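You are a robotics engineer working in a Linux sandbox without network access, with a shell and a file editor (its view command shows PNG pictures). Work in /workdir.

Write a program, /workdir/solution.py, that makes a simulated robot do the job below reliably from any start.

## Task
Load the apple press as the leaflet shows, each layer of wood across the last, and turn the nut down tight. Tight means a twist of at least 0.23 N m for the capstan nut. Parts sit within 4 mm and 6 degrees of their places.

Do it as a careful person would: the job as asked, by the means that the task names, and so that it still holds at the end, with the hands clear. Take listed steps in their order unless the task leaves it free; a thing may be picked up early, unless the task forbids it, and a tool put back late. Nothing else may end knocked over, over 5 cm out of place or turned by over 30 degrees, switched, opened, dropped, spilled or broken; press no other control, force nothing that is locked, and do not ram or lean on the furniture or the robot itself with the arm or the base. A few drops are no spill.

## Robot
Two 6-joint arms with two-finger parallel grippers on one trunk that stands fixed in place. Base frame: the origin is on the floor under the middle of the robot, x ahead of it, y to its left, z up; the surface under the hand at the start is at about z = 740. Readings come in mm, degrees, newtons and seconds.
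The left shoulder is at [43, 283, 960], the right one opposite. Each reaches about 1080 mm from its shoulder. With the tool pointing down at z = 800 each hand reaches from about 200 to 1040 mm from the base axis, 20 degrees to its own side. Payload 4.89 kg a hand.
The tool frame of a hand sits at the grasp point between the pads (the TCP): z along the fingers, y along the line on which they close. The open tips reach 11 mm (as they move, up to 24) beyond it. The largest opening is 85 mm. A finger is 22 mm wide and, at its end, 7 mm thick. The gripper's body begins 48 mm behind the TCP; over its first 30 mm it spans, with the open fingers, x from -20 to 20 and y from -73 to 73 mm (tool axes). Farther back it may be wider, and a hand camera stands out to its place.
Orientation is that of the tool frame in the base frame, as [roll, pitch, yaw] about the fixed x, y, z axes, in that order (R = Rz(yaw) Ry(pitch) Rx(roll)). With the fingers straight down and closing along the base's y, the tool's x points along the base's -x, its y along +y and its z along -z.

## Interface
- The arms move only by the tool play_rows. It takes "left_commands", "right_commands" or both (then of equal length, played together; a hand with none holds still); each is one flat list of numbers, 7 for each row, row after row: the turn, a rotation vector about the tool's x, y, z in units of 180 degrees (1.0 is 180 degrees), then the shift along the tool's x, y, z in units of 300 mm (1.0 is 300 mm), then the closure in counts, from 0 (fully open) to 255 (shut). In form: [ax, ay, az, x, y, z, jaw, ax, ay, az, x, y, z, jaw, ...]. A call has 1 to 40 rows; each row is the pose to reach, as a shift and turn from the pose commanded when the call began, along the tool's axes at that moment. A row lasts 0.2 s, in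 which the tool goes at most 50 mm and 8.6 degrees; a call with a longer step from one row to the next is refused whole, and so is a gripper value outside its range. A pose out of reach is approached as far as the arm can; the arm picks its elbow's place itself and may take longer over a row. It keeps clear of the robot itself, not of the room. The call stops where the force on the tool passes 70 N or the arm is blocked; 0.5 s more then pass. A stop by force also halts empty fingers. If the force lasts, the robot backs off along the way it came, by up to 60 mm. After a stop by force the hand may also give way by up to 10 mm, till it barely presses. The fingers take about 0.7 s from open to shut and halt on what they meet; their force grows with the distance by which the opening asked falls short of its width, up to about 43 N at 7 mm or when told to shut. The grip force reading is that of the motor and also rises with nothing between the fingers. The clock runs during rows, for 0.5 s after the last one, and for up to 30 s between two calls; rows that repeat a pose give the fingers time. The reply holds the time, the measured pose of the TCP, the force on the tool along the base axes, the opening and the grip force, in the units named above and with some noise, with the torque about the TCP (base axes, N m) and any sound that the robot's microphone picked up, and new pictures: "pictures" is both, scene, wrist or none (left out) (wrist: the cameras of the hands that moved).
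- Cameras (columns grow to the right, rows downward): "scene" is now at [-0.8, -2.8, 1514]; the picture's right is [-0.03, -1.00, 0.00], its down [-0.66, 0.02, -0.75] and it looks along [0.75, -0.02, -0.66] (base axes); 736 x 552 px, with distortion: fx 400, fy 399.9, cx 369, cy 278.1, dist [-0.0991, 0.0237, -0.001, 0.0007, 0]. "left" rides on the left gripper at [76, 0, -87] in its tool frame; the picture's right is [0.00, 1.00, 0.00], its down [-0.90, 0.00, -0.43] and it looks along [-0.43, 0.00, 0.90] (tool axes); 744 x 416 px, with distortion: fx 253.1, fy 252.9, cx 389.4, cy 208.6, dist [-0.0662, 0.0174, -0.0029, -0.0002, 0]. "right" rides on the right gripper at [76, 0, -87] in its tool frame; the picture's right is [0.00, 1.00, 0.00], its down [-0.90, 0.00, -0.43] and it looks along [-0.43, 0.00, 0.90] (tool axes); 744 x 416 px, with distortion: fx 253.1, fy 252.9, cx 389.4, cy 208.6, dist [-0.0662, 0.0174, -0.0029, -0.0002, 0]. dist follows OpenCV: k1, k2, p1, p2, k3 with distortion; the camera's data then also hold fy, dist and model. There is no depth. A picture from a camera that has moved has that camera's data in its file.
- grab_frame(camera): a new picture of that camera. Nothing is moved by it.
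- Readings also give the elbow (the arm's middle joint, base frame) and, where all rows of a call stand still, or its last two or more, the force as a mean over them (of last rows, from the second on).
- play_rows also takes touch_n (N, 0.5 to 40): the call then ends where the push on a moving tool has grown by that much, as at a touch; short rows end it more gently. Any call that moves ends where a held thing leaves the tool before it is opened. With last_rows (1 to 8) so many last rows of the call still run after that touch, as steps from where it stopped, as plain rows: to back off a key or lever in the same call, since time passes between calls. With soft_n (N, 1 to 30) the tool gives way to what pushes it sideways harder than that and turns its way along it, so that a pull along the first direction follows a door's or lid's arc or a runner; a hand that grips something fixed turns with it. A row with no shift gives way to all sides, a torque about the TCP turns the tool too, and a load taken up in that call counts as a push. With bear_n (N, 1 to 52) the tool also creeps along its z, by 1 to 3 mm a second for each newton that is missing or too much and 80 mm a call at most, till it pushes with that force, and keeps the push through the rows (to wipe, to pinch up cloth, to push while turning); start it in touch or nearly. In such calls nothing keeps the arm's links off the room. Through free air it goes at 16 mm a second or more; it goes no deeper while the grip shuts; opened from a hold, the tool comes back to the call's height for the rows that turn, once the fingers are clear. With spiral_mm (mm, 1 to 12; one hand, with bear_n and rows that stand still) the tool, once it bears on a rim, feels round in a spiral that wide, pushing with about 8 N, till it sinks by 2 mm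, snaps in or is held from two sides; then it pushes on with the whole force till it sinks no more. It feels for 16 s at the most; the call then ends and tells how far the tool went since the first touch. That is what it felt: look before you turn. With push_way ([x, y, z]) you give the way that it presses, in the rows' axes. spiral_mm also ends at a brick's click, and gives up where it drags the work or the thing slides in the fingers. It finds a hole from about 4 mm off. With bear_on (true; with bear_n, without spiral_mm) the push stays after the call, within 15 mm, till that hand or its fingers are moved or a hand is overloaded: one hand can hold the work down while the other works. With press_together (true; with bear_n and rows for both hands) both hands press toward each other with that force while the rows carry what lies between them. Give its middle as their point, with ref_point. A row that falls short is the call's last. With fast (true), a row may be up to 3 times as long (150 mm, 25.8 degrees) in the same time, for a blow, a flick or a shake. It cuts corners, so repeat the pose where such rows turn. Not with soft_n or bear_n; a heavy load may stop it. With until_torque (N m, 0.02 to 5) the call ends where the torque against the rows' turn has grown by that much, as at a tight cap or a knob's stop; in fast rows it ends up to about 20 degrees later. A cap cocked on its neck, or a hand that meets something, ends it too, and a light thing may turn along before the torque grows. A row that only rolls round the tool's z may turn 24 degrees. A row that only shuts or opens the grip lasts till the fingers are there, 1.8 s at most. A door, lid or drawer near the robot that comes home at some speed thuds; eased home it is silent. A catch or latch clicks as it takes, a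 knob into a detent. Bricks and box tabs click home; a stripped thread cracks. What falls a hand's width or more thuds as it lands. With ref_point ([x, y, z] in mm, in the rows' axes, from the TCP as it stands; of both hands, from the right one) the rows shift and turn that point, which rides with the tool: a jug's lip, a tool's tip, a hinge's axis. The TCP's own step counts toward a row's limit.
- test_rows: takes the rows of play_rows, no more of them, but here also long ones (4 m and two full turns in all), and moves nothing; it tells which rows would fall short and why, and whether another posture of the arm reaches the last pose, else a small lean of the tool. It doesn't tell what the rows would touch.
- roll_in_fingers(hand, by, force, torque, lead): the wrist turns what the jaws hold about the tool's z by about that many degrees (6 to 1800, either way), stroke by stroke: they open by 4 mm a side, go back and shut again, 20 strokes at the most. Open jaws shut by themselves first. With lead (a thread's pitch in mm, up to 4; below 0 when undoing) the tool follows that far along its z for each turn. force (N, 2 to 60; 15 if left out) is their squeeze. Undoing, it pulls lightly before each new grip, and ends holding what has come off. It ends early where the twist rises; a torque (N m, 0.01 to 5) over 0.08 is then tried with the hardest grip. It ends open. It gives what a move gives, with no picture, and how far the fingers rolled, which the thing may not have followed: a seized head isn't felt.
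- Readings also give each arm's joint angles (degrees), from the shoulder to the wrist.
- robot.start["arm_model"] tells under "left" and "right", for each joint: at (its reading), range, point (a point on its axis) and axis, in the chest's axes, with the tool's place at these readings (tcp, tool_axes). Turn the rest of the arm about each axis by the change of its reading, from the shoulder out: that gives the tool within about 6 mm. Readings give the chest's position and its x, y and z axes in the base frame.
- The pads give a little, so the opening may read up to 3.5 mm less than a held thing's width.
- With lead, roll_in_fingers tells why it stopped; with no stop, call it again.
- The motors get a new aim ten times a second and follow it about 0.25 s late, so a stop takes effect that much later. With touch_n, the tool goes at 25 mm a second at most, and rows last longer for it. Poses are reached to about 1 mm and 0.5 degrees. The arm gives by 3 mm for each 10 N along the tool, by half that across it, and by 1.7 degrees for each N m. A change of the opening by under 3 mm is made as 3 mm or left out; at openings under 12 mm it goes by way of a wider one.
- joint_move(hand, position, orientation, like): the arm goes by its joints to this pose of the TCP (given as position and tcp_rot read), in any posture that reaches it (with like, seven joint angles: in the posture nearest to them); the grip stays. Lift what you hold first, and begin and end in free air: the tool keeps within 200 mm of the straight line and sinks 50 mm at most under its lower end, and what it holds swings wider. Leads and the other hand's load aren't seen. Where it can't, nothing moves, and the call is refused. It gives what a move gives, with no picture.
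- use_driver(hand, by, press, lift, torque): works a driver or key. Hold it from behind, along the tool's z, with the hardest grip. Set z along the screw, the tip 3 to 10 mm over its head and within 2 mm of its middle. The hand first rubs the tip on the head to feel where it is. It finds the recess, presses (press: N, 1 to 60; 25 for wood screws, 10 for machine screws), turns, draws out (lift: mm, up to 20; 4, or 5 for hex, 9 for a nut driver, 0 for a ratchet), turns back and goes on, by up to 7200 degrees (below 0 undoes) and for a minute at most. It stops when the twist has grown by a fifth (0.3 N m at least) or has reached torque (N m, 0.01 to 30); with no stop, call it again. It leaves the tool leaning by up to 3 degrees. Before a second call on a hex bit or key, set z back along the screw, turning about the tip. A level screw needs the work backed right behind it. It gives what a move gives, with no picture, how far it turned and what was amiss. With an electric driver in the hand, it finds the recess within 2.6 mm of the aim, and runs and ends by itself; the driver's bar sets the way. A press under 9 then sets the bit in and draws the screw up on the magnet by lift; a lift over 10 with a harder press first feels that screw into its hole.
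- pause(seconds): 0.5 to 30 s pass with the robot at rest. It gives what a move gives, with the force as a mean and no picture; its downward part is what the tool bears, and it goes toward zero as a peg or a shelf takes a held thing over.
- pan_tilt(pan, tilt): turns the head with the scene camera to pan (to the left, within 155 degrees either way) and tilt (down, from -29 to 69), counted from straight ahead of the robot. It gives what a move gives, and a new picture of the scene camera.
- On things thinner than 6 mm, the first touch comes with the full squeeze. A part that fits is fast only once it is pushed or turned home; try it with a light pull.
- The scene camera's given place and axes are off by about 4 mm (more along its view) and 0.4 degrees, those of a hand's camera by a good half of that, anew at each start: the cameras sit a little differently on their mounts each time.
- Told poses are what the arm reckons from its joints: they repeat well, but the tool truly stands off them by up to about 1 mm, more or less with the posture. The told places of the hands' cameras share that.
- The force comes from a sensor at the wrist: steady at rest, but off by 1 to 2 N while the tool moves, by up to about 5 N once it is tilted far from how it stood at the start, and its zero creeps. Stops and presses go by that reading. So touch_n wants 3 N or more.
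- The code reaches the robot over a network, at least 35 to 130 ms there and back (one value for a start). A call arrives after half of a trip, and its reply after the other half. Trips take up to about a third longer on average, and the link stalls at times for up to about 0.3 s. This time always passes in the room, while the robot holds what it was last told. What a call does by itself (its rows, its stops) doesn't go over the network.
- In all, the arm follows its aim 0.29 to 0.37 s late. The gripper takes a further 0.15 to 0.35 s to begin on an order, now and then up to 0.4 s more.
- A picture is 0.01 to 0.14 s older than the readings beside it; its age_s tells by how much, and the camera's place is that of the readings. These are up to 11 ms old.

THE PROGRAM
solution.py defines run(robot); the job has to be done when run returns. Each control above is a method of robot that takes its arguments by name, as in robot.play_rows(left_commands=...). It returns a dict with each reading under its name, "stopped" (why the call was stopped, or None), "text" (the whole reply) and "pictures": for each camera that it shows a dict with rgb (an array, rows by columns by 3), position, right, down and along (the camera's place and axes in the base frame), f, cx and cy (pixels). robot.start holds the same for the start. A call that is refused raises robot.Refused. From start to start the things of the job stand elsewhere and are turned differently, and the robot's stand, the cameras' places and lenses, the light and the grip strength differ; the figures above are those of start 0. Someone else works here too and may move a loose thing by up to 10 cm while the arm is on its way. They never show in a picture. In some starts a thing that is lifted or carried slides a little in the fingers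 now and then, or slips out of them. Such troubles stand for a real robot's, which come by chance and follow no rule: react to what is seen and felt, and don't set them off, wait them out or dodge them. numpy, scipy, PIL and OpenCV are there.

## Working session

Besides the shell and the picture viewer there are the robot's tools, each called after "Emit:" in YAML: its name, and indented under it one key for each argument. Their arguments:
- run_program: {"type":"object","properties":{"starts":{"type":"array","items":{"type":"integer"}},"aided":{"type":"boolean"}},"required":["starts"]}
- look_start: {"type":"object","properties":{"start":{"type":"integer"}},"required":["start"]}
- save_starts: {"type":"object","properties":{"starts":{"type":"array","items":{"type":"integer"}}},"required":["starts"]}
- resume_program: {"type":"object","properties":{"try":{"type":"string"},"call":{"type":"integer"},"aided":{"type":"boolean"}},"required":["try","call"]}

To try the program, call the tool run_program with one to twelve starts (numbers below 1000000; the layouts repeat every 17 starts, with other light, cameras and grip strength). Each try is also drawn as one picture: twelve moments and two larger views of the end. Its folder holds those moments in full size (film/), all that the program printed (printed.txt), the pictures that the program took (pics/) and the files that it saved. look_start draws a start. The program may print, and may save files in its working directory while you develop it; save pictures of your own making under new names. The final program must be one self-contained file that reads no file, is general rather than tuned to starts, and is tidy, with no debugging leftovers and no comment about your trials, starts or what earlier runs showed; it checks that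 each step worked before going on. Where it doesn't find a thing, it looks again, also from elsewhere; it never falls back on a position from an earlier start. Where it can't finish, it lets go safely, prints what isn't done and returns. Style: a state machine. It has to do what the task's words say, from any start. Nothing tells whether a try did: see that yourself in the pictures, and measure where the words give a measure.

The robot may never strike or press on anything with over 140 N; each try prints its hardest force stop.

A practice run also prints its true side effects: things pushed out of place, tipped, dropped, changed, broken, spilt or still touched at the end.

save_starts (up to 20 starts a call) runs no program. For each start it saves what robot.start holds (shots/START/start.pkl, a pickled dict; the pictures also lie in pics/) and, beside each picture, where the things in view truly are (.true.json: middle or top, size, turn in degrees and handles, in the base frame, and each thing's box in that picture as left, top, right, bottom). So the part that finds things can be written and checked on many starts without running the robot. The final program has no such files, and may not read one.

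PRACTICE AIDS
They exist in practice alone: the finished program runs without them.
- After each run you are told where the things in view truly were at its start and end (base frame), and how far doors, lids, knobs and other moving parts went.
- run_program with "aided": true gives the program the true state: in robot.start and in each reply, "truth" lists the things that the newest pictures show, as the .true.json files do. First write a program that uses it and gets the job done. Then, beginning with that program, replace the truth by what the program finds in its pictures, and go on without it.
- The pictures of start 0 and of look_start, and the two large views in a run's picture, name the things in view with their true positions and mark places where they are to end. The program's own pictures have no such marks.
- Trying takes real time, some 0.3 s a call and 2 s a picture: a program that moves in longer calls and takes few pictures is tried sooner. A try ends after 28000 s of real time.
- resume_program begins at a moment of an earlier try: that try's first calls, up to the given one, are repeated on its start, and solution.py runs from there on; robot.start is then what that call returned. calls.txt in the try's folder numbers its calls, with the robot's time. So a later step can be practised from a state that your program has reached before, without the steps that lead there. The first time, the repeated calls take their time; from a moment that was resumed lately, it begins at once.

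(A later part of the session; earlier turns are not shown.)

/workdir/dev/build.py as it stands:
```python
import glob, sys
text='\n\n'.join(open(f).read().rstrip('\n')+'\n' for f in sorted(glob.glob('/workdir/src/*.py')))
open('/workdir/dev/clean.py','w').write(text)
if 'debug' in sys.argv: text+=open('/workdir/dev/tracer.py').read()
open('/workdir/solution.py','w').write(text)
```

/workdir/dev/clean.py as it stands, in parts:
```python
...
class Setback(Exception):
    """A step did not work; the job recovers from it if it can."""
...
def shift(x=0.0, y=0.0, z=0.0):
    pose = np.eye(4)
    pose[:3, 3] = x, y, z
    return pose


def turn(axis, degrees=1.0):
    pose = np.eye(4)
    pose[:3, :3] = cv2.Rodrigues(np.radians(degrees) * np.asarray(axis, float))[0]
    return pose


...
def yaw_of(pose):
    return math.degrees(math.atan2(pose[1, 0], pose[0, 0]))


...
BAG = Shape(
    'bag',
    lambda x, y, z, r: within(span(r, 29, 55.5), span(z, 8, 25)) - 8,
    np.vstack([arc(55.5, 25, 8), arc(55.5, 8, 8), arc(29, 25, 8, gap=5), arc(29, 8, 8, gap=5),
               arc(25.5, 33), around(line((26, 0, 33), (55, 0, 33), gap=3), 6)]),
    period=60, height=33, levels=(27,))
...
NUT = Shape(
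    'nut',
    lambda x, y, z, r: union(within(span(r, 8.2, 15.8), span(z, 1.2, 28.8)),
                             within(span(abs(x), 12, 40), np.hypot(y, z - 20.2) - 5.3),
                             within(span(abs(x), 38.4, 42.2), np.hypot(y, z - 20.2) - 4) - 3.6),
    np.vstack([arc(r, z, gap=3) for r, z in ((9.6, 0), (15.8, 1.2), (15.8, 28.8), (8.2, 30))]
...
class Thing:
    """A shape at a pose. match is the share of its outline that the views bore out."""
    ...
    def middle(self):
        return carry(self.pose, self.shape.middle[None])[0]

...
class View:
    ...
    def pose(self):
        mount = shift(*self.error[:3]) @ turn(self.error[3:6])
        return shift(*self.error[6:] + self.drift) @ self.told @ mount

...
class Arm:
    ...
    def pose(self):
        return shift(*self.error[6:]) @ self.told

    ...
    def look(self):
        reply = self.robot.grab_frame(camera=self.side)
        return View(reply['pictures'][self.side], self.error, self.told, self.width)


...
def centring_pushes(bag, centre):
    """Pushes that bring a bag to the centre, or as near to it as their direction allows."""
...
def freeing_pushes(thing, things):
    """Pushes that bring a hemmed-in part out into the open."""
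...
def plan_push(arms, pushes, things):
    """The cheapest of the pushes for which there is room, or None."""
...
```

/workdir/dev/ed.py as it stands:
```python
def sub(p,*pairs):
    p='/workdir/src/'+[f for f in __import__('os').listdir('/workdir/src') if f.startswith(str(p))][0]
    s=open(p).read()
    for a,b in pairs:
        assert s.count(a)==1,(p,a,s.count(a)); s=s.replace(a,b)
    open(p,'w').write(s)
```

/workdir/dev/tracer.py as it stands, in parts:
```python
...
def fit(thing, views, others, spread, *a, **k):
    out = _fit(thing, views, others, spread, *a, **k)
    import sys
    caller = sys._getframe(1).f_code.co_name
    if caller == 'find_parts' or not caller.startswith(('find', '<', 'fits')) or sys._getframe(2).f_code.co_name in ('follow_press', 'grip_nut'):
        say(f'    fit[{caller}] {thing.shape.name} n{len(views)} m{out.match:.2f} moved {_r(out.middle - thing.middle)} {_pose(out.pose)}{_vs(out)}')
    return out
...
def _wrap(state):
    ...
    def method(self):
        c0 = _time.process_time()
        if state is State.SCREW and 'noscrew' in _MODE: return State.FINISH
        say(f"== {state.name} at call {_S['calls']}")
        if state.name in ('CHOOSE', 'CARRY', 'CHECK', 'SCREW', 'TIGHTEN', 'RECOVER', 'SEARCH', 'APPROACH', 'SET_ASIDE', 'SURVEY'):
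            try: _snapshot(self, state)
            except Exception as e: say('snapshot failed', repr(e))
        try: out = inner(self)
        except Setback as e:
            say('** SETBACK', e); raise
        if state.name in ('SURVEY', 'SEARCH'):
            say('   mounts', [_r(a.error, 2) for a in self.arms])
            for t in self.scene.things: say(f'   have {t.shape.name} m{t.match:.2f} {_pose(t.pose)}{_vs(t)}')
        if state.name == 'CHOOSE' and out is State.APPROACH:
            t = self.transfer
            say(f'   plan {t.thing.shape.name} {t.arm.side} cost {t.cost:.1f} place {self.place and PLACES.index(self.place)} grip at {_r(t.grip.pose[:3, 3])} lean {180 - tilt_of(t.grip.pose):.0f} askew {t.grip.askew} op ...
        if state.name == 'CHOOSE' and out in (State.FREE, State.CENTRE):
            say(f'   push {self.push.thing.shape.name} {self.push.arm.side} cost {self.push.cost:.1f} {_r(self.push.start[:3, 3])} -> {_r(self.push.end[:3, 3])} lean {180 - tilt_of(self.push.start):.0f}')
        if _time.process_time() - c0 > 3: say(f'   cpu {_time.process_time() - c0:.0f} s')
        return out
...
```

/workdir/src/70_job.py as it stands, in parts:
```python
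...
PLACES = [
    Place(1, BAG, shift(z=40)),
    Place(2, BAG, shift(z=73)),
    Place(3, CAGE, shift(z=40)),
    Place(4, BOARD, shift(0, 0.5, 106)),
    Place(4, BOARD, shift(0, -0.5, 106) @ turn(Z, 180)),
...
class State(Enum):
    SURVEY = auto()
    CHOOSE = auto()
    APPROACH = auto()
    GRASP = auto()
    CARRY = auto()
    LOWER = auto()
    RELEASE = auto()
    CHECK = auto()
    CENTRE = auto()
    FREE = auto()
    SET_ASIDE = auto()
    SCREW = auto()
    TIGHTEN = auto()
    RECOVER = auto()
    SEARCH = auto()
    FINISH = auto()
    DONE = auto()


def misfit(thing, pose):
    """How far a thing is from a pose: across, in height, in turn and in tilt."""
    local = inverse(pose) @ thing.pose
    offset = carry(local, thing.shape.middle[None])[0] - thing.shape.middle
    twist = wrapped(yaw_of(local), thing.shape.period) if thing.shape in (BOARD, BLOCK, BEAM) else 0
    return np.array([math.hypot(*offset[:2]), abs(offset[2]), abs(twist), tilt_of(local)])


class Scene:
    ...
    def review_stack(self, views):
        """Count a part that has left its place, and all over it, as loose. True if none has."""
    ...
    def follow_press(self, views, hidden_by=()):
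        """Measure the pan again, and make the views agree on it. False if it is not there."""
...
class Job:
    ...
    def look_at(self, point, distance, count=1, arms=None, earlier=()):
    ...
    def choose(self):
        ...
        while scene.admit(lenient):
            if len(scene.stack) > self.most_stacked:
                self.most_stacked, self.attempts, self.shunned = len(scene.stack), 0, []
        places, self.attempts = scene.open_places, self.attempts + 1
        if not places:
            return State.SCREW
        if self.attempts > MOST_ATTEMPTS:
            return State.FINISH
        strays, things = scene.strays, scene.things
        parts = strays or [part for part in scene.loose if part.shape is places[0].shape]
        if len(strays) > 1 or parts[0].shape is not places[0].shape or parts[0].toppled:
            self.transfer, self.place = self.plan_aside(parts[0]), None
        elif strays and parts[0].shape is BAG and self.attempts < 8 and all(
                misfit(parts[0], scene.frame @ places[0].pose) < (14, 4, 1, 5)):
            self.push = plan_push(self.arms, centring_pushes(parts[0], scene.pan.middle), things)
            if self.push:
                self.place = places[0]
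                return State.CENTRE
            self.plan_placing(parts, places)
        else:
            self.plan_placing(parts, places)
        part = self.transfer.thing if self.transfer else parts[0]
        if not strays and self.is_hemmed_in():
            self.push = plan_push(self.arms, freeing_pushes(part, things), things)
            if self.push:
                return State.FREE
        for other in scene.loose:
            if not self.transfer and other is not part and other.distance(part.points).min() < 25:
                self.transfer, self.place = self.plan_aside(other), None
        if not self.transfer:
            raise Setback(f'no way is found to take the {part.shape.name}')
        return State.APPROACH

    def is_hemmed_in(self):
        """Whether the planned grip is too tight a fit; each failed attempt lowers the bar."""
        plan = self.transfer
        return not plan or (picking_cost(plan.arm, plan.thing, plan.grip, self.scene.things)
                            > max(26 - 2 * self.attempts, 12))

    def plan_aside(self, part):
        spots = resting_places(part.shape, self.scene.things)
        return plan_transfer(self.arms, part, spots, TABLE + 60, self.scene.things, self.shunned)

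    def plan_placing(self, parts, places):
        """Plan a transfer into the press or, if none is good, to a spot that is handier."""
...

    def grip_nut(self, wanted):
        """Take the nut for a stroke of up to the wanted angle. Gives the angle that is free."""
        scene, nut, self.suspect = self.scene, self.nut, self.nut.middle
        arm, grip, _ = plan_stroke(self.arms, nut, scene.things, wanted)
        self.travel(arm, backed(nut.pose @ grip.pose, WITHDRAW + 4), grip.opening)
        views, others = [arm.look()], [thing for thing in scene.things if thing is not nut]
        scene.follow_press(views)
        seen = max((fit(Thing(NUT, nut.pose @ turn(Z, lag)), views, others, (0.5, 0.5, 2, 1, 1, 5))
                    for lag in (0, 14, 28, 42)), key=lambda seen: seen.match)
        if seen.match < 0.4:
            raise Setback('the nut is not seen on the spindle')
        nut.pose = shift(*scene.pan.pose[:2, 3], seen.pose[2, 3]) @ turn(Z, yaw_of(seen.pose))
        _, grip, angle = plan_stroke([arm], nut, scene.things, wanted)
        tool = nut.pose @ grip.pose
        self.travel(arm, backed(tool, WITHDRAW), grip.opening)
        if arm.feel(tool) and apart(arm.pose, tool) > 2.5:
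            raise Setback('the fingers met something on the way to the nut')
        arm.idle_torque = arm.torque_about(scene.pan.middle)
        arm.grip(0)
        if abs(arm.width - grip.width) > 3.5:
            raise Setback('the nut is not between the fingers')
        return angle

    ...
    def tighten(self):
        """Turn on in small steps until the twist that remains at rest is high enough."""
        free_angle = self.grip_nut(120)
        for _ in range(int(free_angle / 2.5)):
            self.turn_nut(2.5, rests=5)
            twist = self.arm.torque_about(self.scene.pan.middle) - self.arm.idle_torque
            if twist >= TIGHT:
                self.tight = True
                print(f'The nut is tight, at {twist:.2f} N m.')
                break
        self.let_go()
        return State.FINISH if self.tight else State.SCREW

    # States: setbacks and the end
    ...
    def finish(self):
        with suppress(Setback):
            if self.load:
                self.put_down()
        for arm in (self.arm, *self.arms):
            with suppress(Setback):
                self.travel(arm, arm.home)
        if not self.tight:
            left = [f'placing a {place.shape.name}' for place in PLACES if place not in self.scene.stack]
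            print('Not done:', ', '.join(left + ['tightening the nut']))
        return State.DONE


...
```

```bash
cd /workdir; n=$(grep -n "plan cage" runs/017_start25/log.txt | head -1 | cut -d: -f1); sed -n "$n,$((n+60))p" runs/017_start25/log.txt | grep -v has_gone | cut -c1-190 | head -52; for r in runs/01[79]_*; do n=$(grep -n "plan cage" $r/log.txt | head -1 | cut -d: -f1); [ -n "$n" ] && echo $r $(sed -n "$n,$((n+45))p" $r/log.txt | grep -oE " w[0-9.]+" | tr -d '\n' | cut -c1-100); done
```

```text
   plan cage left cost 5.8 place 2 grip at [-47.1, -54.4, 93.5] lean 0 askew 0 open 28
== APPROACH at call 143
snapshot failed PicklingError("Can't pickle <class '<run_path>.Push'>: import of module '<run_path>' failed")
  #144 t297 play 15  r [399.9, -560.4, 1150.0] [179.8, 0.1, -180.0] w84.8 F[-0.2, 0.8, 0.1] T[-0.1, -0.02, -0.01]
  #145 t301 play 13  l [747.4, 263.9, 926.9] [179.6, -0.2, 149.0] w85.3 F[-0.1, -0.4, 0.4] T[0.05, -0.01, 0.01]
  #146 t0 grab  {'camera': 'left'}
    fit[measure] cage n1 m0.71 moved [-0.4, -0.8, 0.1] [783.9, 325.1, 749.0] yaw 9.9 tilt 0.2 | ERR [-0.2, 0.0, -0.5] dyaw 0.0 true tilt 0
    fit[measure] cage n1 m0.70 moved [-0.5, -0.2, -0.2] [783.4, 324.9, 749.8] yaw 9.9 tilt 0.0 | ERR [-0.6, -0.1, 0.3] dyaw 0.0 true tilt 0
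== GRASP at call 146
  #147 t303 play 2  l [746.1, 263.7, 888.7] [-179.9, -0.1, 149.0] w27.6 F[0.4, -0.1, -0.1] T[0.01, 0.06, 0.02]
  #148 t304 play 3  l [746.1, 263.7, 888.7] [-179.9, -0.1, 149.0] w27.6 F[0.46, -0.28, -0.14] T[0.04, 0.04, 0.02]
  #149 t307 play 9 {'touch_n': 5.0} l [746.4, 263.7, 844.1] [-179.9, -0.1, 149.0] w27.6 F[0.2, -1.0, -0.1] T[0.13, 0.02, 0.03]
  #150 t309 play 3  l [746.5, 263.6, 844.1] [-179.9, -0.1, 148.8] w8.3 F[0.64, -1.15, 0.09] T[0.04, -0.17, -0.1]
  #151 t311 play 8 {'touch_n': 15} l [746.7, 263.4, 879.2] [-179.7, 0.0, 149.0] w8.3 F[0.2, -0.7, -3.9] T[-0.11, 0.15, -0.01]
== CARRY at call 151
snapshot failed PicklingError("Can't pickle <class '<run_path>.Push'>: import of module '<run_path>' failed")
  #153 t314 play 18  l [737.4, 244.9, 968.0] [179.8, -0.1, 141.6] w0.0 F[0.55, -0.44, 0.0] T[0.06, 0.05, 0.01]
** SETBACK TEST DROP of cage at row 0
== RECOVER at call 153
snapshot failed PicklingError("Can't pickle <class '<run_path>.Push'>: import of module '<run_path>' failed")
  #154 t316 play 3  l [737.4, 244.9, 968.0] [179.8, -0.1, 141.6] w6.0 F[0.53, -0.43, 0.03] T[0.1, 0.08, 0.02]
  #155 t318 play 7  l [737.4, 244.8, 999.9] [179.8, -0.1, 141.6] w6.0 F[1.0, -0.4, -0.6] T[0.06, 0.12, 0.01]
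== SEARCH at call 155
snapshot failed PicklingError("Can't pickle <class '<run_path>.Push'>: import of module '<run_path>' failed")
  #156 t320 play 3  l [791.9, 292.4, 1005.1] [-179.7, -11.9, 139.8] w85.3 F[0.7, -0.2, 0.8] T[0.0, 0.07, 0.01]
  #157 t0 grab  {'camera': 'left'}
  #158 t325 play 21  l [800.0, 271.2, 1003.1] [-179.8, -0.6, -67.5] w85.3 F[1.1, -0.1, 0.6] T[0.02, 0.16, 0.01]
  #159 t326 play 2  l [800.0, 270.3, 1003.3] [-180.0, 0.2, -59.7] w85.3 F[0.7, -0.2, 0.9] T[0.02, 0.09, 0.02]
  #160 t0 grab  {'camera': 'left'}
  #161 t330 play 13  l [717.8, 247.5, 990.5] [180.0, 12.2, -140.3] w85.3 F[1.2, -0.2, -1.0] T[0.08, 0.16, 0.01]
  #162 t0 grab  {'camera': 'left'}
  #163 t332 play 8  l [772.7, -35.5, 992.4] [-165.1, -12.0, -140.1] w85.3 F[0.7, 0.0, 0.0] T[0.0, 0.08, -0.01]
  #164 t0 grab  {'camera': 'left'}
    fit[follow_press] pan n1 m0.76 moved [-1.2, 0.9, -0.0] [779.9, -79.5, 740.0] yaw -0.1 tilt 0.0 | ERR [0.0, 0.5, 0.0] dyaw 0.0 true tilt 0
    fit[find_parts] half-moon board n3 m0.72 moved [-0.3, -0.5, 1.1] [650.7, 280.1, 753.1] yaw 78.4 tilt 11.4 | ERR [-0.1, -0.4, -0.3] dyaw 0.4 true tilt 13
    fit[find_parts] half-moon board n3 m0.73 moved [0.1, 0.3, -0.6] [948.4, 244.1, 749.4] yaw 84.2 tilt 1.0 | ERR [0.1, 0.1, -0.5] dyaw 0.2 true tilt 0
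    fit[find_parts] block n1 m0.86 moved [0.7, -0.2, -1.4] [860.8, -261.1, 748.0] yaw 0.3 tilt 2.4 | ERR [0.6, -0.7, -2.0] dyaw 0.3 true tilt 0
    fit[find_parts] washer n1 m0.72 moved [0.5, -0.0, -0.4] [944.8, -307.1, 743.0] yaw -0.2 tilt 15.1 | ERR [0.7, -1.3, -1.6] dyaw 0.0 true tilt 15
    fit[find_parts] block n1 m0.82 moved [0.9, 0.1, -1.7] [831.8, -307.6, 746.8] yaw 154.4 tilt 2.8 | ERR [0.8, -2.1, -3.2] dyaw 0.4 true tilt 0
    fit[review_stack] bag n1 m0.63 moved [-0.1, -0.1, -0.8] [777.9, -81.3, 811.7] yaw 28.0 tilt 0.6 | ERR [-0.1, 0.9, -0.8] dyaw 0.0 true tilt 0
   mounts [[-1.02, 3.3, 1.61, 0.0, 0.0, 0.19, -0.22, -0.1, -0.62], [0.69, 0.39, 1.36, -0.15, -0.05, 0.13, -0.47, 0.67, -0.34]]
   have pan m0.78 [780.0, -79.5, 740.0] yaw -0.1 tilt 0.0 | ERR [0.0, 0.5, 0.0] dyaw 0.0 true tilt 0
   have spout m0.73 [780.0, -79.5, 740.0] yaw 135.0 tilt 0.0
   have bag m0.00 [778.9, -78.7, 779.7] yaw 89.4 tilt 0.5 | ERR [-0.0, -0.6, 0.2] dyaw 0.0 true tilt 0
   have bag m0.00 [778.0, -81.1, 812.5] yaw 28.4 tilt 0.1 | ERR [-0.0, 1.0, 0.0] dyaw 0.0 true tilt 0
   have nut m0.63 [679.4, -262.9, 752.6] yaw 70.4 tilt 6.6 | ERR [-0.3, 1.7, 2.5] dyaw -1.6 true tilt 0
   have beam m0.82 [700.7, -372.9, 749.0] yaw 28.4 tilt 1.4 | ERR [-0.2, -0.7, -1.0] dyaw -1.6 true tilt 0
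   have half-moon board m0.72 [650.7, 280.1, 753.1] yaw 78.4 tilt 11.4 | ERR [-0.1, -0.4, -0.3] dyaw 0.4 true tilt 13
   have half-moon board m0.72 [948.4, 244.1, 749.4] yaw 84.2 tilt 1.0 | ERR [0.1, 0.1, -0.5] dyaw 0.2 true tilt 0
   have block m0.85 [860.8, -261.1, 748.0] yaw 0.3 tilt 2.4 | ERR [0.6, -0.7, -2.0] dyaw 0.3 true tilt 0
   have washer m0.69 [944.8, -307.1, 743.0] yaw -0.2 tilt 15.1 | ERR [0.7, -1.3, -1.6] dyaw 0.0 true tilt 15
   have block m0.80 [831.8, -307.6, 746.8] yaw 154.4 tilt 2.8 | ERR [0.8, -2.1, -3.2] dyaw 0.4 true tilt 0
runs/017_start18 w85.3 w85.3 w28.1 w28.1 w28.1 w8.3 w8.3 w0.0 w6.0 w6.0 w85.3 w85.3 w85.3 w85.3
runs/017_start21 w85.1 w28.1 w28.1 w28.1 w8.7 w8.7 w0.0 w6.1 w6.1 w85.1 w85.1 w85.1 w85.1 w84.7
runs/017_start25 w84.8 w85.3 w27.6 w27.6 w27.6 w8.3 w8.3 w0.0 w6.0 w6.0 w85.3 w85.3 w85.3 w85.3 w85.3
runs/017_start32 w84.8 w27.5 w27.5 w27.5 w10.5 w10.5 w0.0 w6.1 w6.1 w84.8 w84.8 w84.8 w84.8 w84.8
runs/019_start35 w84.8 w27.6 w27.6 w27.6 w8.8 w8.8 w8.8 w8.8 w8.8 w8.8 w8.8 w8.8 w8.8 w8.8 w13.2 w13.2 w13.2 w85.2
runs/019_start36 w85.2 w28.4 w28.4 w28.4 w8.4 w8.4 w8.8 w8.8 w8.8 w8.8 w8.8 w8.8 w8.8 w8.8 w14.4 w14.4 w14.4 w84.8
runs/019_start37 w85.1 w85.1 w28.1 w28.1 w28.1 w8.5 w8.7 w8.7 w8.7 w8.7 w8.7 w8.7 w8.7 w8.7 w8.7 w13.1 w13.1 w13.1 w
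runs/019_start39 w84.8 w84.8 w27.5 w27.5 w27.5 w10.9 w10.9 w10.9 w10.9 w10.9 w10.9 w10.9 w10.9 w10.9 w10.9 w15.2 w15
runs/019_start41 w85.0 w85.0 w27.7 w27.7 w27.7 w8.6 w9.0 w10.5 w10.5 w11.7 w11.7 w11.7 w11.7 w10.5 w10.1 w15.6 w15.6
```

```bash
cd /workdir; n=$(grep -n "plan cage" runs/017_start25/log.txt | sed -n 2p | cut -d: -f1); sed -n "$n,$((n+50))p" runs/017_start25/log.txt | grep -v -E "has_gone|snapshot" | cut -c1-200 | head -40
```

```text
   plan cage left cost 5.8 place 2 grip at [-69.1, 20.3, 93.5] lean 0 askew 0 open 28
== APPROACH at call 164
  #165 t342 play 21  l [706.2, 325.3, 927.7] [-179.7, 0.1, 85.0] w85.3 F[0.5, -0.8, 0.4] T[0.12, 0.05, 0.01]
  #166 t0 grab  {'camera': 'left'}
    fit[measure] cage n1 m0.76 moved [-0.7, -0.1, -0.0] [778.1, 318.4, 749.3] yaw 11.1 tilt 0.1 | ERR [-0.9, 0.5, -0.2] dyaw 0.0 true tilt 0
    fit[measure] cage n1 m0.75 moved [-0.2, 0.2, -0.2] [777.9, 318.5, 749.8] yaw 11.1 tilt 0.0 | ERR [-1.1, 0.6, 0.3] dyaw 0.0 true tilt 0
    fit[measure] cage n4 m0.69 moved [-0.2, -0.1, -0.1] [778.6, 318.5, 749.3] yaw 11.1 tilt 0.0 | ERR [-0.4, 0.5, -0.2] dyaw 0.0 true tilt 0
    fit[measure] cage n4 m0.68 moved [-0.0, 0.0, -0.4] [778.5, 318.5, 749.6] yaw 11.1 tilt 0.0 | ERR [-0.5, 0.5, 0.1] dyaw 0.0 true tilt 0
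== GRASP at call 166
  #167 t344 play 2  l [707.3, 325.3, 887.9] [-179.9, 0.1, 84.6] w28.3 F[0.8, -0.3, 0.6] T[0.04, 0.1, 0.02]
  #168 t345 play 3  l [707.3, 325.3, 887.9] [-179.9, 0.1, 84.6] w28.3 F[0.74, -0.28, 0.57] T[0.05, 0.12, 0.01]
  #169 t348 play 9 {'touch_n': 5.0} l [707.5, 325.4, 844.4] [-179.9, 0.1, 84.6] w28.3 F[0.7, -0.4, 1.0] T[0.07, 0.09, 0.0]
  #170 t350 play 3  l [707.7, 325.7, 844.4] [-180.0, 0.3, 84.6] w8.8 F[0.66, -1.64, 1.17] T[0.0, 0.04, -0.14]
  #171 t352 play 8 {'touch_n': 15} l [706.8, 326.0, 879.2] [-180.0, 0.1, 84.9] w9.1 F[0.9, -0.4, -3.1] T[0.08, 0.38, 0.0]
== CARRY at call 171
  #172 t356 play 16  l [630.0, 32.4, 1062.6] [-180.0, -0.2, 48.8] w9.1 F[0.9, -0.2, -3.1] T[0.17, 0.31, 0.01]
  #173 t0 grab  {'camera': 'left'}
    fit[measure_load] cage n1 m0.35 moved [-0.1, 0.3, 2.4] [683.0, -17.0, 970.3] yaw -22.8 tilt 3.5 | ERR [3.5, -6.4, 17.7] dyaw 0.0 true tilt 9
    fit[measure_load] cage n1 m0.38 moved [-0.4, -0.0, -1.6] [681.5, -17.5, 966.3] yaw -22.2 tilt 4.3 | ERR [3.1, -6.7, 13.7] dyaw 0.0 true tilt 9
    fit[measure_load] cage n1 m0.43 moved [-3.8, 5.8, -7.7] [676.8, -6.5, 960.2] yaw -22.3 tilt 5.1 | ERR [-0.3, -0.9, 7.5] dyaw 0.0 true tilt 9
  #174 t357 play 2  l [630.1, 32.6, 1062.3] [180.0, 0.2, 48.8] w9.1 F[0.71, 0.22, -3.68] T[0.12, 0.31, 0.01]
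  #175 t363 play 24 {'touch_n': 5.0} l [726.5, -34.2, 1062.7] [-178.5, -3.2, 47.3] w9.1 F[0.1, -0.7, -3.6] T[0.25, 0.18, 0.02]
  #176 t0 grab  {'camera': 'left'}
    fit[measure_load] cage n1 m0.36 moved [-0.2, -0.1, 0.9] [779.1, -81.0, 969.4] yaw -23.9 tilt 1.9 | ERR [2.4, -6.6, 18.9] dyaw 0.0 true tilt 11
    fit[measure_load] cage n1 m0.38 moved [-0.7, -0.4, -1.8] [777.7, -81.1, 966.8] yaw -23.6 tilt 2.3 | ERR [1.9, -6.9, 16.2] dyaw 0.0 true tilt 11
    fit[measure_load] cage n1 m0.38 moved [-0.3, 0.2, 4.1] [779.4, -80.7, 972.6] yaw -24.5 tilt 1.8 | ERR [2.3, -6.4, 22.1] dyaw 0.0 true tilt 11
    fit[follow_press] pan n1 m0.68 moved [-1.0, -0.6, -0.0] [778.9, -80.2, 740.0] yaw -0.1 tilt 0.0 | ERR [-1.0, -0.1, 0.0] dyaw 0.0 true tilt 0
== LOWER at call 176
  #177 t364 play 2  l [726.4, -35.6, 1062.2] [-177.3, -4.9, 46.3] w9.1 F[0.7, -0.1, -3.8] T[0.15, 0.27, 0.01]
  #178 t366 play 6 {'touch_n': 5.0} l [726.5, -35.8, 1037.0] [-177.6, -4.9, 46.8] w9.1 F[0.2, -0.4, -3.4] T[0.18, 0.2, 0.02]
  #179 t368 play 6 {'touch_n': 5.0} l [726.0, -36.0, 1026.0] [-177.6, -4.9, 46.8] w9.1 F[0.5, -0.8, -3.5] T[0.24, 0.24, 0.02]
  #180 t375 play 30 {'touch_n': 5.0} l [726.3, -36.0, 882.4] [-178.1, -4.6, 46.5] w8.3 F[0.1, 1.5, 0.8] T[-0.21, 0.12, 0.04]
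  #181 t376 play 6 {'touch_n': 5.0} l [726.4, -35.6, 880.2] [-178.2, -4.5, 46.5] w8.8 F[0.9, -0.7, -1.6] T[0.09, 0.05, 0.03] !! stopped in row 4 (left hand): the force on the tool changed by as much a
  #182 t0 grab  {'camera': 'left'}
    fit[measure_load] cage n1 m0.52 moved [-3.0, -2.0, -2.2] [773.7, -84.8, 784.5] yaw -24.6 tilt 4.5 | ERR [-3.7, -0.7, 3.9] dyaw 0.0 true tilt 0
    fit[measure_load] cage n1 m0.63 moved [-0.8, -0.8, -6.9] [778.0, -82.0, 779.7] yaw -24.4 tilt 1.0 | ERR [-1.5, 0.5, -0.9] dyaw 0.0 true tilt 0
    fit[measure_load] cage n1 m0.62 moved [-0.4, -1.1, -7.6] [778.8, -82.3, 779.0] yaw -24.2 tilt 0.6 | ERR [-1.1, 0.2, -1.5] dyaw 0.0 true tilt 0
== RELEASE at call 182
  #183 t378 play 3  l [726.8, -35.4, 880.5] [-177.8, -4.9, 46.5] w14.0 F[-0.81, 0.81, 1.08] T[-0.07, -0.15, 0.06]
  #184 t380 play 7  l [725.8, -38.5, 911.5] [-177.4, -4.9, 46.4] w14.3 F[0.3, -0.6, 0.3] T[0.1, 0.04, 0.01]
```

```bash
cd /workdir; export OMP_NUM_THREADS=1 OPENBLAS_NUM_THREADS=1; PYTHONPATH=dev python3 - <<'E'
from ed import sub
sub(70,('''    TIGHTEN = auto()
''','''    TIGHTEN = auto()
    INSPECT = auto()
'''),
('''        strays, things = scene.strays, scene.things
        parts = strays or [part for part in scene.loose if part.shape is places[0].shape]
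        if len(strays) > 1 or parts[0].shape is not places[0].shape or parts[0].toppled:
            self.transfer, self.place = self.plan_aside(parts[0]), None
        elif strays and parts[0].shape is BAG and self.attempts < 8 and all(
                misfit(parts[0], scene.frame @ places[0].pose) < (14, 4, 1, 5)):
            self.push = plan_push(self.arms, centring_pushes(parts[0], scene.pan.middle), things)
            if self.push:
                self.place = places[0]
                return State.CENTRE
            self.plan_placing(parts, places)
        else:
            self.plan_placing(parts, places)
        part = self.transfer.thing if self.transfer else parts[0]
        if not strays and self.is_hemmed_in():
            self.push = plan_push(self.arms, freeing_pushes(part, things), things)
            if self.push:
                return State.FREE
''','''        parts = scene.strays or [part for part in scene.loose if part.shape is places[0].shape]
        if len(scene.strays) > 1 or parts[0].shape is not places[0].shape or parts[0].toppled:
            self.transfer, self.place = self.plan_aside(parts[0]), None
        elif self.plan_centring(parts[0], places[0]):
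            return State.CENTRE
        else:
            self.plan_placing(parts, places)
        return self.make_room(self.transfer.thing if self.transfer else parts[0])

    def make_room(self, part):
        """Go on with the planned transfer, or first free the part or take a neighbour away."""
        scene = self.scene
        if not scene.strays and self.is_hemmed_in():
            self.push = plan_push(self.arms, freeing_pushes(part, scene.things), scene.things)
            if self.push:
                return State.FREE
'''),
('''    def plan_aside(self, part):
''','''    def plan_centring(self, part, place):
        """Plan a push for a bag that lies level at its place, but off the middle. True if there is one."""
        scene, self.push, self.place = self.scene, None, place
        near = all(misfit(part, scene.frame @ place.pose) < (14, 4, 1, 5))
        if part.shape is BAG and near and self.attempts < 8:
            self.push = plan_push(self.arms, centring_pushes(part, scene.pan.middle), scene.things)
        return self.push is not None

    def plan_aside(self, part):
'''),
('''    def grip_nut(self, wanted):
''','''    def measure_nut(self, views):
        """See how high the nut stands, and how far it has lagged behind the fingers."""
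        scene, nut = self.scene, self.nut
        scene.follow_press(views)
        others = [thing for thing in scene.things if thing is not nut]
        seen = max((fit(Thing(NUT, nut.pose @ turn(Z, lag)), views, others, (0.5, 0.5, 2, 1, 1, 5))
                    for lag in range(0, 70, 14)), key=lambda seen: seen.match)
        if seen.match < 0.4:
            raise Setback('the nut is not seen on the spindle')
        nut.pose = shift(*scene.pan.pose[:2, 3], seen.pose[2, 3]) @ turn(Z, yaw_of(seen.pose))

    def grip_nut(self, wanted):
'''),
('''        views, others = [arm.look()], [thing for thing in scene.things if thing is not nut]
        scene.follow_press(views)
        seen = max((fit(Thing(NUT, nut.pose @ turn(Z, lag)), views, others, (0.5, 0.5, 2, 1, 1, 5))
                    for lag in (0, 14, 28, 42)), key=lambda seen: seen.match)
        if seen.match < 0.4:
            raise Setback('the nut is not seen on the spindle')
        nut.pose = shift(*scene.pan.pose[:2, 3], seen.pose[2, 3]) @ turn(Z, yaw_of(seen.pose))
''','''        self.measure_nut([arm.look()])
'''),
('''        return State.FINISH if self.tight else State.SCREW
''','''        return State.INSPECT if self.tight else State.SCREW

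    def inspect(self):
        """See that the parts have stayed in their places under the nut."""
        views = self.look_at(self.scene.pan.middle + 60 * Z, 230, arms=[self.arm])
        self.measure_nut(views)
        self.scene.review_stack(views)
        return State.FINISH
'''),
('''        if not self.tight:
            left = [f'placing a {place.shape.name}' for place in PLACES if place not in self.scene.stack]
            print('Not done:', ', '.join(left + ['tightening the nut']))
''','''        left = [f'placing a {place.shape.name}' for place in PLACES if place not in self.scene.stack]
        left += [] if self.tight else ['tightening the nut']
        print(f'Not done: {", ".join(left)}.' if left else 'The press is loaded and tight.')
'''))
E
sed -i "s/'CARRY', 'CHECK', 'SCREW'/'CARRY', 'CHECK', 'INSPECT', 'SCREW'/; s/('follow_press', 'grip_nut')/('follow_press', 'measure_nut')/" dev/tracer.py; python3 dev/build.py debug; cat dev/plantest.py | head -40; awk 'length>104' src/*.py | wc -l;  awk 'length>100' src/*.py | wc -l
```

```text
import sys,time,io,contextlib; sys.path.insert(0,'/workdir/dev')
from data import *
SPINDLE=Shape('s',lambda x,y,z,r:within(r-7.5,span(z,40,200)),PAN.edges,0,200)
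def job_for(k):
    r=FakeRobot(k); J=Job(r); W=world(k); s=J.scene
    s.pan=W[0]; s.spout=[t for t in W if t.shape is SPOUT][0]
    s.loose=[t for t in W if t.shape in SEARCH_ORDER]; s.fixtures=[t for t in W if t.shape in(SLATE,RAILS,LEAFLET,CLOTH)]
    for a in J.arms: a.told=a.home.copy()
    def play(a):
        def f(poses,**o):
            poses=list(poses)
            if poses:
                if not a.can_follow(poses): J.notes.append('UNREACH')
                a.told=poses[-1].copy(); J.rows+=len(poses)
            a.width=J.transfer.grip.width if (a.opening==0 and J.transfer) else a.opening
            return False
        return f
    for a in J.arms: a.play=play(a); a.look=lambda:None
    J.notes=[]; J.rows=0
    return J
if __name__=='__main__':
  for k in map(int,sys.argv[1:]):
    J=job_for(k); s=J.scene; out=J.notes; t0=time.time()
    try:
      with contextlib.redirect_stdout(io.StringIO()):
        while J.choose() is State.APPROACH:
            p=J.transfer; g=p.grip; sh=p.thing.shape; arm=p.arm
            out.append('%s%s:%s%.0f(%.0f,%.0f%s)'%('VIA' if J.place is None else '',sh.name[:4],p.arm.side[0],p.cost,180-tilt_of(g.pose),g.opening-g.width,',a%d'%g.askew if g.askew else ''))
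            hover=backed(p.thing.pose@g.pose,STANDOFF)
            if np.isfinite(arm.strain(hover)) and crowding(arm,[hover],OPEN,s.things)<1: J.travel(arm,hover)
            else: J.look_at(p.thing.middle,220,arms=[arm])
            J.feel_for_ground=lambda *a:None
            J.grasp()
            if J.place is None:
                J.put_down=lambda:(J.arm.move(raised(J.arm.pose,-50)),J.let_go())
                J.set_aside(); continue
            hv=J.hover()
            J.travel(arm,shift(*(J.load.shape.radius+30)*arm.homeward(hv))@hv)
            arm.move(hv); arm.move(J.aim()); gp=min(clearance(carry(np.array([raised(arm.pose,h) for h in range(0,130,8)]+[backed(arm.pose,b) for b in (10,20,32)]),hand_points(round(g.width+5))[None][0]),[Thing(SPINDLE,s.pan.pose)],30).min(),30); out[-1]+='g%.0f'%gp; J.release(); s.strays[0].pose=s.strays[0].pose@inverse(g.release)
            J.look_at(s.pan.middle+60*Z,230,arms=[arm])
10
39
```

```bash
cd /workdir; export OMP_NUM_THREADS=1 OPENBLAS_NUM_THREADS=1; sed -n 40,70p dev/plantest.py; (timeout 500 python3 dev/plantest.py 0 6 13 > w/p1.txt 2>&1 &  timeout 500 python3 dev/plantest.py 10 15 16 > w/p2.txt 2>&1; wait); cut -c1-600 w/p1.txt w/p2.txt
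```

```text
            J.look_at(s.pan.middle+60*Z,230,arms=[arm])
        n=0; tot=0
        while tot<2160 and n<40:
            nut=J.nut
            arm,g,an=plan_stroke(J.arms,nut,s.things,335)
            J.travel(arm,backed(nut.pose@g.pose,WITHDRAW+4),g.opening); arm.move(nut.pose@g.pose); arm.grip(0)
            J.turn_nut(an); J.let_go(); tot+=an; n+=1
        out.append('strokes %d'%n)
        J.tight=True; J.finish()
    except Setback as e: out.append('SETBACK '+str(e))
    print(k,' '.join(out),'rows',J.rows,round(time.time()-t0),flush=True)
0 bag:l7(18,12)g7 bag:r6(18,12)g7 cage:l5(0,17)g3 half:l7(12,16)g5 half:l8(12,16)g5 bloc:r6(12,16)g10 bloc:r6(12,16)g10 beam:r4(0,16)g12 wash:r7(0,14)g16 nut:r7(22,16)g11 strokes 8 rows 1708 28
6 bag:l6(18,12)g7 bag:r5(18,12)g7 cage:l8(0,17)g3 half:l8(22,16)g6 half:l19(32,16)g13 bloc:r6(12,16)g10 bloc:r7(12,16)g10 beam:r6(22,16)g12 wash:r11(13,14)g16 nut:r7(22,16)g11 strokes 24 rows 2089 17
13 bag:r5(18,12)g7 bag:l5(18,12)g7 cage:l7(0,17)g3 half:l12(32,16)g8 half:l18(32,16)g13 bloc:r6(12,16)g11 bloc:r7(12,16)g10 beam:r6(22,16)g12 wash:r7(7,14)g16 nut:r4(12,16)g11 strokes 8 rows 1712 17
10 bag:l7(18,12)g7 bag:r6(18,12)g7 cage:r5(0,17)g3 half:r7(12,16)g5 half:r7(12,16)g5 bloc:l6(12,16)g10 bloc:l7(0,16)g9 beam:l5(0,16)g12 wash:l7(0,14)g16 nut:l3(0,16)g10 strokes 9 rows 1772 27
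15 bag:r5(18,12)g7 bag:l5(18,12)g7 cage:l8(0,17)g3 half:l7(12,16)g5 half:l10(32,16)g8 bloc:r6(12,16)g11 bloc:r7(12,16)g11 beam:r6(22,16)g12 wash:r9(7,14)g16 nut:r6(12,16)g10 strokes 12 rows 1888 17
16 bag:r7(18,12)g7 bag:l6(18,12)g7 cage:l7(0,17)g3 half:l8(22,16)g6 half:l12(32,16)g8 bloc:r6(12,16)g10 bloc:r7(12,16)g10 beam:r24(23,16,a8)g11 wash:r6(7,14)g16 nut:r4(12,16)g11 strokes 8 rows 1803 21
```

Emit:
run_program:
  starts: [47,40,49,44,50,42]
  aided: true

```text
start 47: the program ran to its end; ended at 1111 s after 501 calls; force stops 0; side effects: none; picture: runs/020_start47/film.png
truly, at the start (base frame, mm): apple press pan middle [834.0, -29.0, 840.0], turned -95.0 degrees; slatted cage middle [937.0, 375.0, 790.0], turned -9.0 degrees; pomace bag middle [753.0, 188.0, 766.0], turned -90.0 degrees; pomace bag middle [887.0, -433.0, 766.0], turned -8.0 degrees; half-moon board middle [738.0, 332.0, 763.0], turned -90.0 degrees; press block middle [899.0, -198.0, 761.0], turned -81.0 degrees; half-moon board middle [981.0, 180.0, 762.0], turned -138.0 degrees; press block middle [964.0, -282.0, 761.0], turned -150.0 degrees; cross beam middle [805.0, -250.0, 760.0], turned -90.0 degrees; iron washer middle [766.0, -394.0, 761.0], turned 162.0 degrees; capstan nut middle [730.0, -250.0, 765.0], turned -90.0 degrees
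truly, at the end (base frame, mm): apple press pan middle [834.0, -29.0, 840.0], turned -95.0 degrees; slatted cage middle [835.0, -29.0, 822.0], turned -45.0 degrees; pomace bag middle [835.0, -30.0, 829.0], turned -155.0 degrees; pomace bag middle [836.0, -30.0, 796.0], turned -35.0 degrees; half-moon board middle [866.0, -33.0, 859.0], turned -95.0 degrees; press block middle [832.0, -59.0, 883.0], turned -94.0 degrees; half-moon board middle [801.0, -25.0, 859.0], turned 85.0 degrees; press block middle [836.0, 0.0, 883.0], turned -95.0 degrees; cross beam middle [834.0, -31.0, 904.0], turned -94.0 degrees; iron washer middle [834.0, -30.0, 917.0], turned 87.0 degrees; capstan nut middle [834.0, -29.0, 936.0], turned -7.0 degrees
The bag is in its place.
The bag is in its place.
The cage is in its place.
The half-moon board is in its place.
The half-moon board is in its place.
The block is in its place.
The block is in its place.
carry: stopped in row 3 (right hand): the held thing left the tool; the commanded pose is now the measured one
carry: stopped in row 7 (right hand): the held thing left the tool; the commanded pose is now the measured one
carry: stopped in row 6 (right hand): the held thing left the tool; the commanded pose is now the measured one
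The beam is in its place.
The washer is in its place.
The nut is in its place.
The nut is tight, at 0.34 N m.
The press is loaded and tight.

start 40: the program ran to its end; ended at 1153 s after 548 calls; force stops 0; side effects: none; picture: runs/020_start40/film.png
truly, at the start (base frame, mm): apple press pan middle [855.0, -30.0, 840.0], turned -94.0 degrees; slatted cage middle [868.0, 362.0, 792.0], turned 5.0 degrees; pomace bag middle [757.0, 177.0, 766.0], turned 85.0 degrees; pomace bag middle [898.0, -382.0, 766.0], turned -88.0 degrees; half-moon board middle [706.0, 370.0, 763.0], turned 57.0 degrees; press block middle [896.0, -202.0, 761.0], turned -88.0 degrees; half-moon board middle [967.0, 166.0, 763.0], turned 28.0 degrees; press block middle [899.0, -262.0, 761.0], turned -88.0 degrees; cross beam middle [769.0, -245.0, 760.0], turned -91.0 degrees; iron washer middle [797.0, -392.0, 753.0], turned 7.0 degrees; capstan nut middle [660.0, -362.0, 755.0], turned 38.0 degrees; cage board middle [830.0, 260.0, 745.0], turned -90.0 degrees
truly, at the end (base frame, mm): apple press pan middle [855.0, -29.0, 840.0], turned -94.0 degrees; slatted cage middle [855.0, -30.0, 822.0], turned -110.0 degrees; pomace bag middle [856.0, -32.0, 796.0], turned -34.0 degrees; pomace bag middle [856.0, -29.0, 829.0], turned 28.0 degrees; half-moon board middle [823.0, -26.0, 859.0], turned 85.0 degrees; press block middle [856.0, 0.0, 883.0], turned -95.0 degrees; half-moon board middle [887.0, -31.0, 859.0], turned -94.0 degrees; press block middle [853.0, -59.0, 883.0], turned -94.0 degrees; cross beam middle [854.0, -29.0, 904.0], turned 86.0 degrees; iron washer middle [854.0, -29.0, 917.0], turned 94.0 degrees; capstan nut middle [855.0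, -29.0, 936.0], turned -45.0 degrees
The bag is in its place.
The bag is in its place.
The cage is in its place.
carry: stopped in row 5 (left hand): the held thing left the tool; the commanded pose is now the measured one
carry: stopped in row 14 (left hand): the held thing left the tool; the commanded pose is now the measured one
The half-moon board is in its place.
The half-moon board is in its place.
The block is in its place.
The block is in its place.
The beam is in its place.
The washer is in its place.
The nut is in its place.
The nut is tight, at 0.45 N m.
The press is loaded and tight.

start 49: the program ran to its end; ended at 974 s after 438 calls; force stops 0; side effects: none; picture: runs/020_start49/film.png
truly, at the start (base frame, mm): apple press pan middle [837.0, -22.0, 840.0], turned -86.0 degrees; slatted cage middle [984.0, 359.0, 789.0], turned -49.0 degrees; pomace bag middle [753.0, 188.0, 766.0], turned -90.0 degrees; pomace bag middle [894.0, -433.0, 766.0], turned -75.0 degrees; half-moon board middle [738.0, 332.0, 763.0], turned -90.0 degrees; press block middle [938.0, -228.0, 761.0], turned -95.0 degrees; half-moon board middle [933.0, 172.0, 763.0], turned -11.0 degrees; press block middle [906.0, -314.0, 761.0], turned 95.0 degrees; cross beam middle [801.0, -219.0, 760.0], turned 55.0 degrees; iron washer middle [763.0, -378.0, 761.0], turned 167.0 degrees; capstan nut middle [667.0, -380.0, 755.0], turned 131.0 degrees; cage board middle [830.0, 260.0, 745.0], turned -90.0 degrees
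truly, at the end (base frame, mm): apple press pan middle [838.0, -22.0, 840.0], turned -86.0 degrees; slatted cage middle [839.0, -23.0, 822.0], turned -87.0 degrees; pomace bag middle [838.0, -21.0, 829.0], turned -147.0 degrees; half-moon board middle [806.0, -24.0, 859.0], turned 94.0 degrees; press block middle [836.0, 7.0, 883.0], turned -87.0 degrees; half-moon board middle [871.0, -19.0, 859.0], turned -86.0 degrees; press block middle [839.0, -53.0, 883.0], turned 94.0 degrees; cross beam middle [838.0, -22.0, 904.0], turned 94.0 degrees; iron washer middle [838.0, -22.0, 917.0], turned 21.0 degrees; capstan nut middle [838.0, -22.0, 936.0], turned 163.0 degrees
The bag is in its place.
The bag is in its place.
The cage is in its place.
The half-moon board is in its place.
The half-moon board is in its place.
The block is in its place.
carry: stopped in row 7 (right hand): the held thing left the tool; the commanded pose is now the measured one
The block is in its place.
The beam is in its place.
grasp: stopped in row 6 (right hand): the held thing left the tool; the commanded pose is now the measured one
The washer is in its place.
The nut is in its place.
The nut is tight, at 0.33 N m.
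The press is loaded and tight.

start 44: the program ran to its end; ended at 872 s after 394 calls; force stops 0; side effects: none; picture: runs/020_start44/film.png
truly, at the start (base frame, mm): apple press pan middle [740.0, 30.0, 840.0], turned 90.0 degrees; slatted cage middle [648.0, -377.0, 790.0], turned -33.0 degrees; pomace bag middle [847.0, -188.0, 766.0], turned 90.0 degrees; pomace bag middle [695.0, 390.0, 766.0], turned 90.0 degrees; half-moon board middle [929.0, -363.0, 761.0], turned 179.0 degrees; press block middle [714.0, 199.0, 761.0], turned -87.0 degrees; half-moon board middle [643.0, -163.0, 763.0], turned -40.0 degrees; press block middle [635.0, 282.0, 761.0], turned -96.0 degrees; cross beam middle [794.0, 278.0, 760.0], turned -91.0 degrees; iron washer middle [829.0, 443.0, 753.0], turned 166.0 degrees; capstan nut middle [882.0, 297.0, 765.0], turned 48.0 degrees; apple press leaflet middle [470.0, 415.0, 873.0], turned 90.0 degrees; small red t-shirt middle [489.0, 21.0, 772.0], its own corners (two of the hem, then the upper outer ends) [[574.0, 35.0, 742.0], [497.0, 17.0, 741.0], [441.0, 119.0, 741.0], [546.0, -53.0, 741.0]], the middle of its top edge [399.0, 48.0, 742.0], 21% lying open; cage board middle [770.0, -260.0, 745.0], turned 90.0 degrees
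truly, at the end (base frame, mm): apple press pan middle [740.0, 30.0, 840.0], turned 90.0 degrees; slatted cage middle [740.0, 30.0, 822.0], turned 25.0 degrees; pomace bag middle [739.0, 28.0, 796.0], turned 150.0 degrees; pomace bag middle [740.0, 33.0, 829.0], turned 89.0 degrees; half-moon board middle [772.0, 30.0, 859.0], turned -90.0 degrees; press block middle [740.0, 0.0, 883.0], turned -89.0 degrees; half-moon board middle [708.0, 30.0, 859.0], turned 90.0 degrees; press block middle [740.0, 59.0, 883.0], turned -90.0 degrees; cross beam middle [739.0, 30.0, 904.0], turned 91.0 degrees; iron washer middle [739.0, 30.0, 917.0], turned -44.0 degrees; capstan nut middle [740.0, 30.0, 936.0], turned 65.0 degrees; apple press leaflet middle [470.0, 415.0, 873.0], turned 90.0 degrees
The bag is in its place.
The bag is in its place.
The cage is in its place.
The half-moon board is in its place.
The half-moon board is in its place.
The block is in its place.
The block is in its place.
The beam is in its place.
The washer is in its place.
The nut is in its place.
The nut is tight, at 0.38 N m.
The press is loaded and tight.

start 50: the program ran to its end; ended at 534 s after 284 calls; force stops 0; side effects: none; picture: runs/020_start50/film.png
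truly, at the start (base frame, mm): apple press pan middle [809.0, -79.0, 840.0], turned -95.0 degrees; slatted cage middle [939.0, 302.0, 789.0], turned 166.0 degrees; pomace bag middle [703.0, 138.0, 766.0], turned -90.0 degrees; pomace bag middle [855.0, -440.0, 766.0], turned -90.0 degrees; half-moon board middle [674.0, 306.0, 763.0], turned -36.0 degrees; press block middle [801.0, -238.0, 761.0], turned -78.0 degrees; half-moon board middle [901.0, 103.0, 763.0], turned 170.0 degrees; press block middle [831.0, -323.0, 761.0], turned 66.0 degrees; cross beam middle [947.0, -281.0, 755.0], turned 85.0 degrees; iron washer middle [718.0, -406.0, 758.0], turned 74.0 degrees; capstan nut middle [680.0, -300.0, 765.0], turned -90.0 degrees; cage board middle [780.0, 210.0, 745.0], turned -90.0 degrees
truly, at the end (base frame, mm): apple press pan middle [809.0, -79.0, 840.0], turned -95.0 degrees; slatted cage middle [939.0, 302.0, 789.0], turned 166.0 degrees; pomace bag middle [807.0, -80.0, 796.0], turned -153.0 degrees; pomace bag middle [815.0, -77.0, 829.0], turned -37.0 degrees; half-moon board middle [674.0, 306.0, 763.0], turned -36.0 degrees; press block middle [801.0, -238.0, 761.0], turned -78.0 degrees; half-moon board middle [901.0, 103.0, 763.0], turned 170.0 degrees; press block middle [831.0, -323.0, 761.0], turned 66.0 degrees; cross beam middle [947.0, -281.0, 755.0], turned 85.0 degrees; iron washer middle [718.0, -406.0, 758.0], turned 74.0 degrees; capstan nut middle [680.0, -300.0, 765.0], turned -90.0 degrees
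The bag is in its place.
choose: no way is found to take the bag
choose: no way is found to take the bag
choose: no way is found to take the bag
choose: no way is found to take the bag
choose: no way is found to take the bag
choose: no way is found to take the bag
choose: no way is found to take the bag
Not done: placing a bag, placing a cage, placing a half-moon board, placing a half-moon board, placing a block, placing a block, placing a beam, placing a washer, placing a nut, tightening the nut.

start 42: the program ran to its end; ended at 879 s after 395 calls; force stops 0; side effects: none; picture: runs/020_start42/film.png
truly, at the start (base frame, mm): apple press pan middle [780.0, -80.0, 840.0], turned -90.0 degrees; slatted cage middle [784.0, 325.0, 792.0], turned 92.0 degrees; pomace bag middle [768.0, 117.0, 766.0], turned -5.0 degrees; pomace bag middle [856.0, -454.0, 766.0], turned 119.0 degrees; half-moon board middle [619.0, 287.0, 760.0], turned 78.0 degrees; press block middle [860.0, -260.0, 761.0], turned -90.0 degrees; half-moon board middle [917.0, 247.0, 763.0], turned 84.0 degrees; press block middle [825.0, -315.0, 761.0], turned 65.0 degrees; cross beam middle [701.0, -372.0, 760.0], turned 29.0 degrees; iron washer middle [945.0, -306.0, 748.0], turned 91.0 degrees; capstan nut middle [679.0, -263.0, 765.0], turned -108.0 degrees; block board middle [780.0, -370.0, 749.0], turned -90.0 degrees; cage board middle [780.0, 210.0, 745.0], turned -90.0 degrees
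truly, at the end (base frame, mm): apple press pan middle [779.0, -83.0, 840.0], turned -92.0 degrees; slatted cage middle [780.0, -83.0, 822.0], turned -108.0 degrees; pomace bag middle [779.0, -83.0, 829.0], turned -92.0 degrees; pomace bag middle [778.0, -85.0, 796.0], turned 28.0 degrees; half-moon board middle [813.0, -85.0, 859.0], turned -92.0 degrees; press block middle [781.0, -53.0, 883.0], turned -92.0 degrees; half-moon board middle [747.0, -82.0, 859.0], turned 89.0 degrees; press block middle [778.0, -113.0, 883.0], turned 88.0 degrees; cross beam middle [780.0, -84.0, 904.0], turned 89.0 degrees; iron washer middle [779.0, -83.0, 917.0], turned 179.0 degrees; capstan nut middle [779.0, -83.0, 936.0], turned 57.0 degrees
The bag is in its place.
The bag is in its place.
The cage is in its place.
The half-moon board is in its place.
The half-moon board is in its place.
The block is in its place.
The block is in its place.
The beam is in its place.
The washer is in its place.
The nut is in its place.
The nut is tight, at 0.36 N m.
The press is loaded and tight.
```

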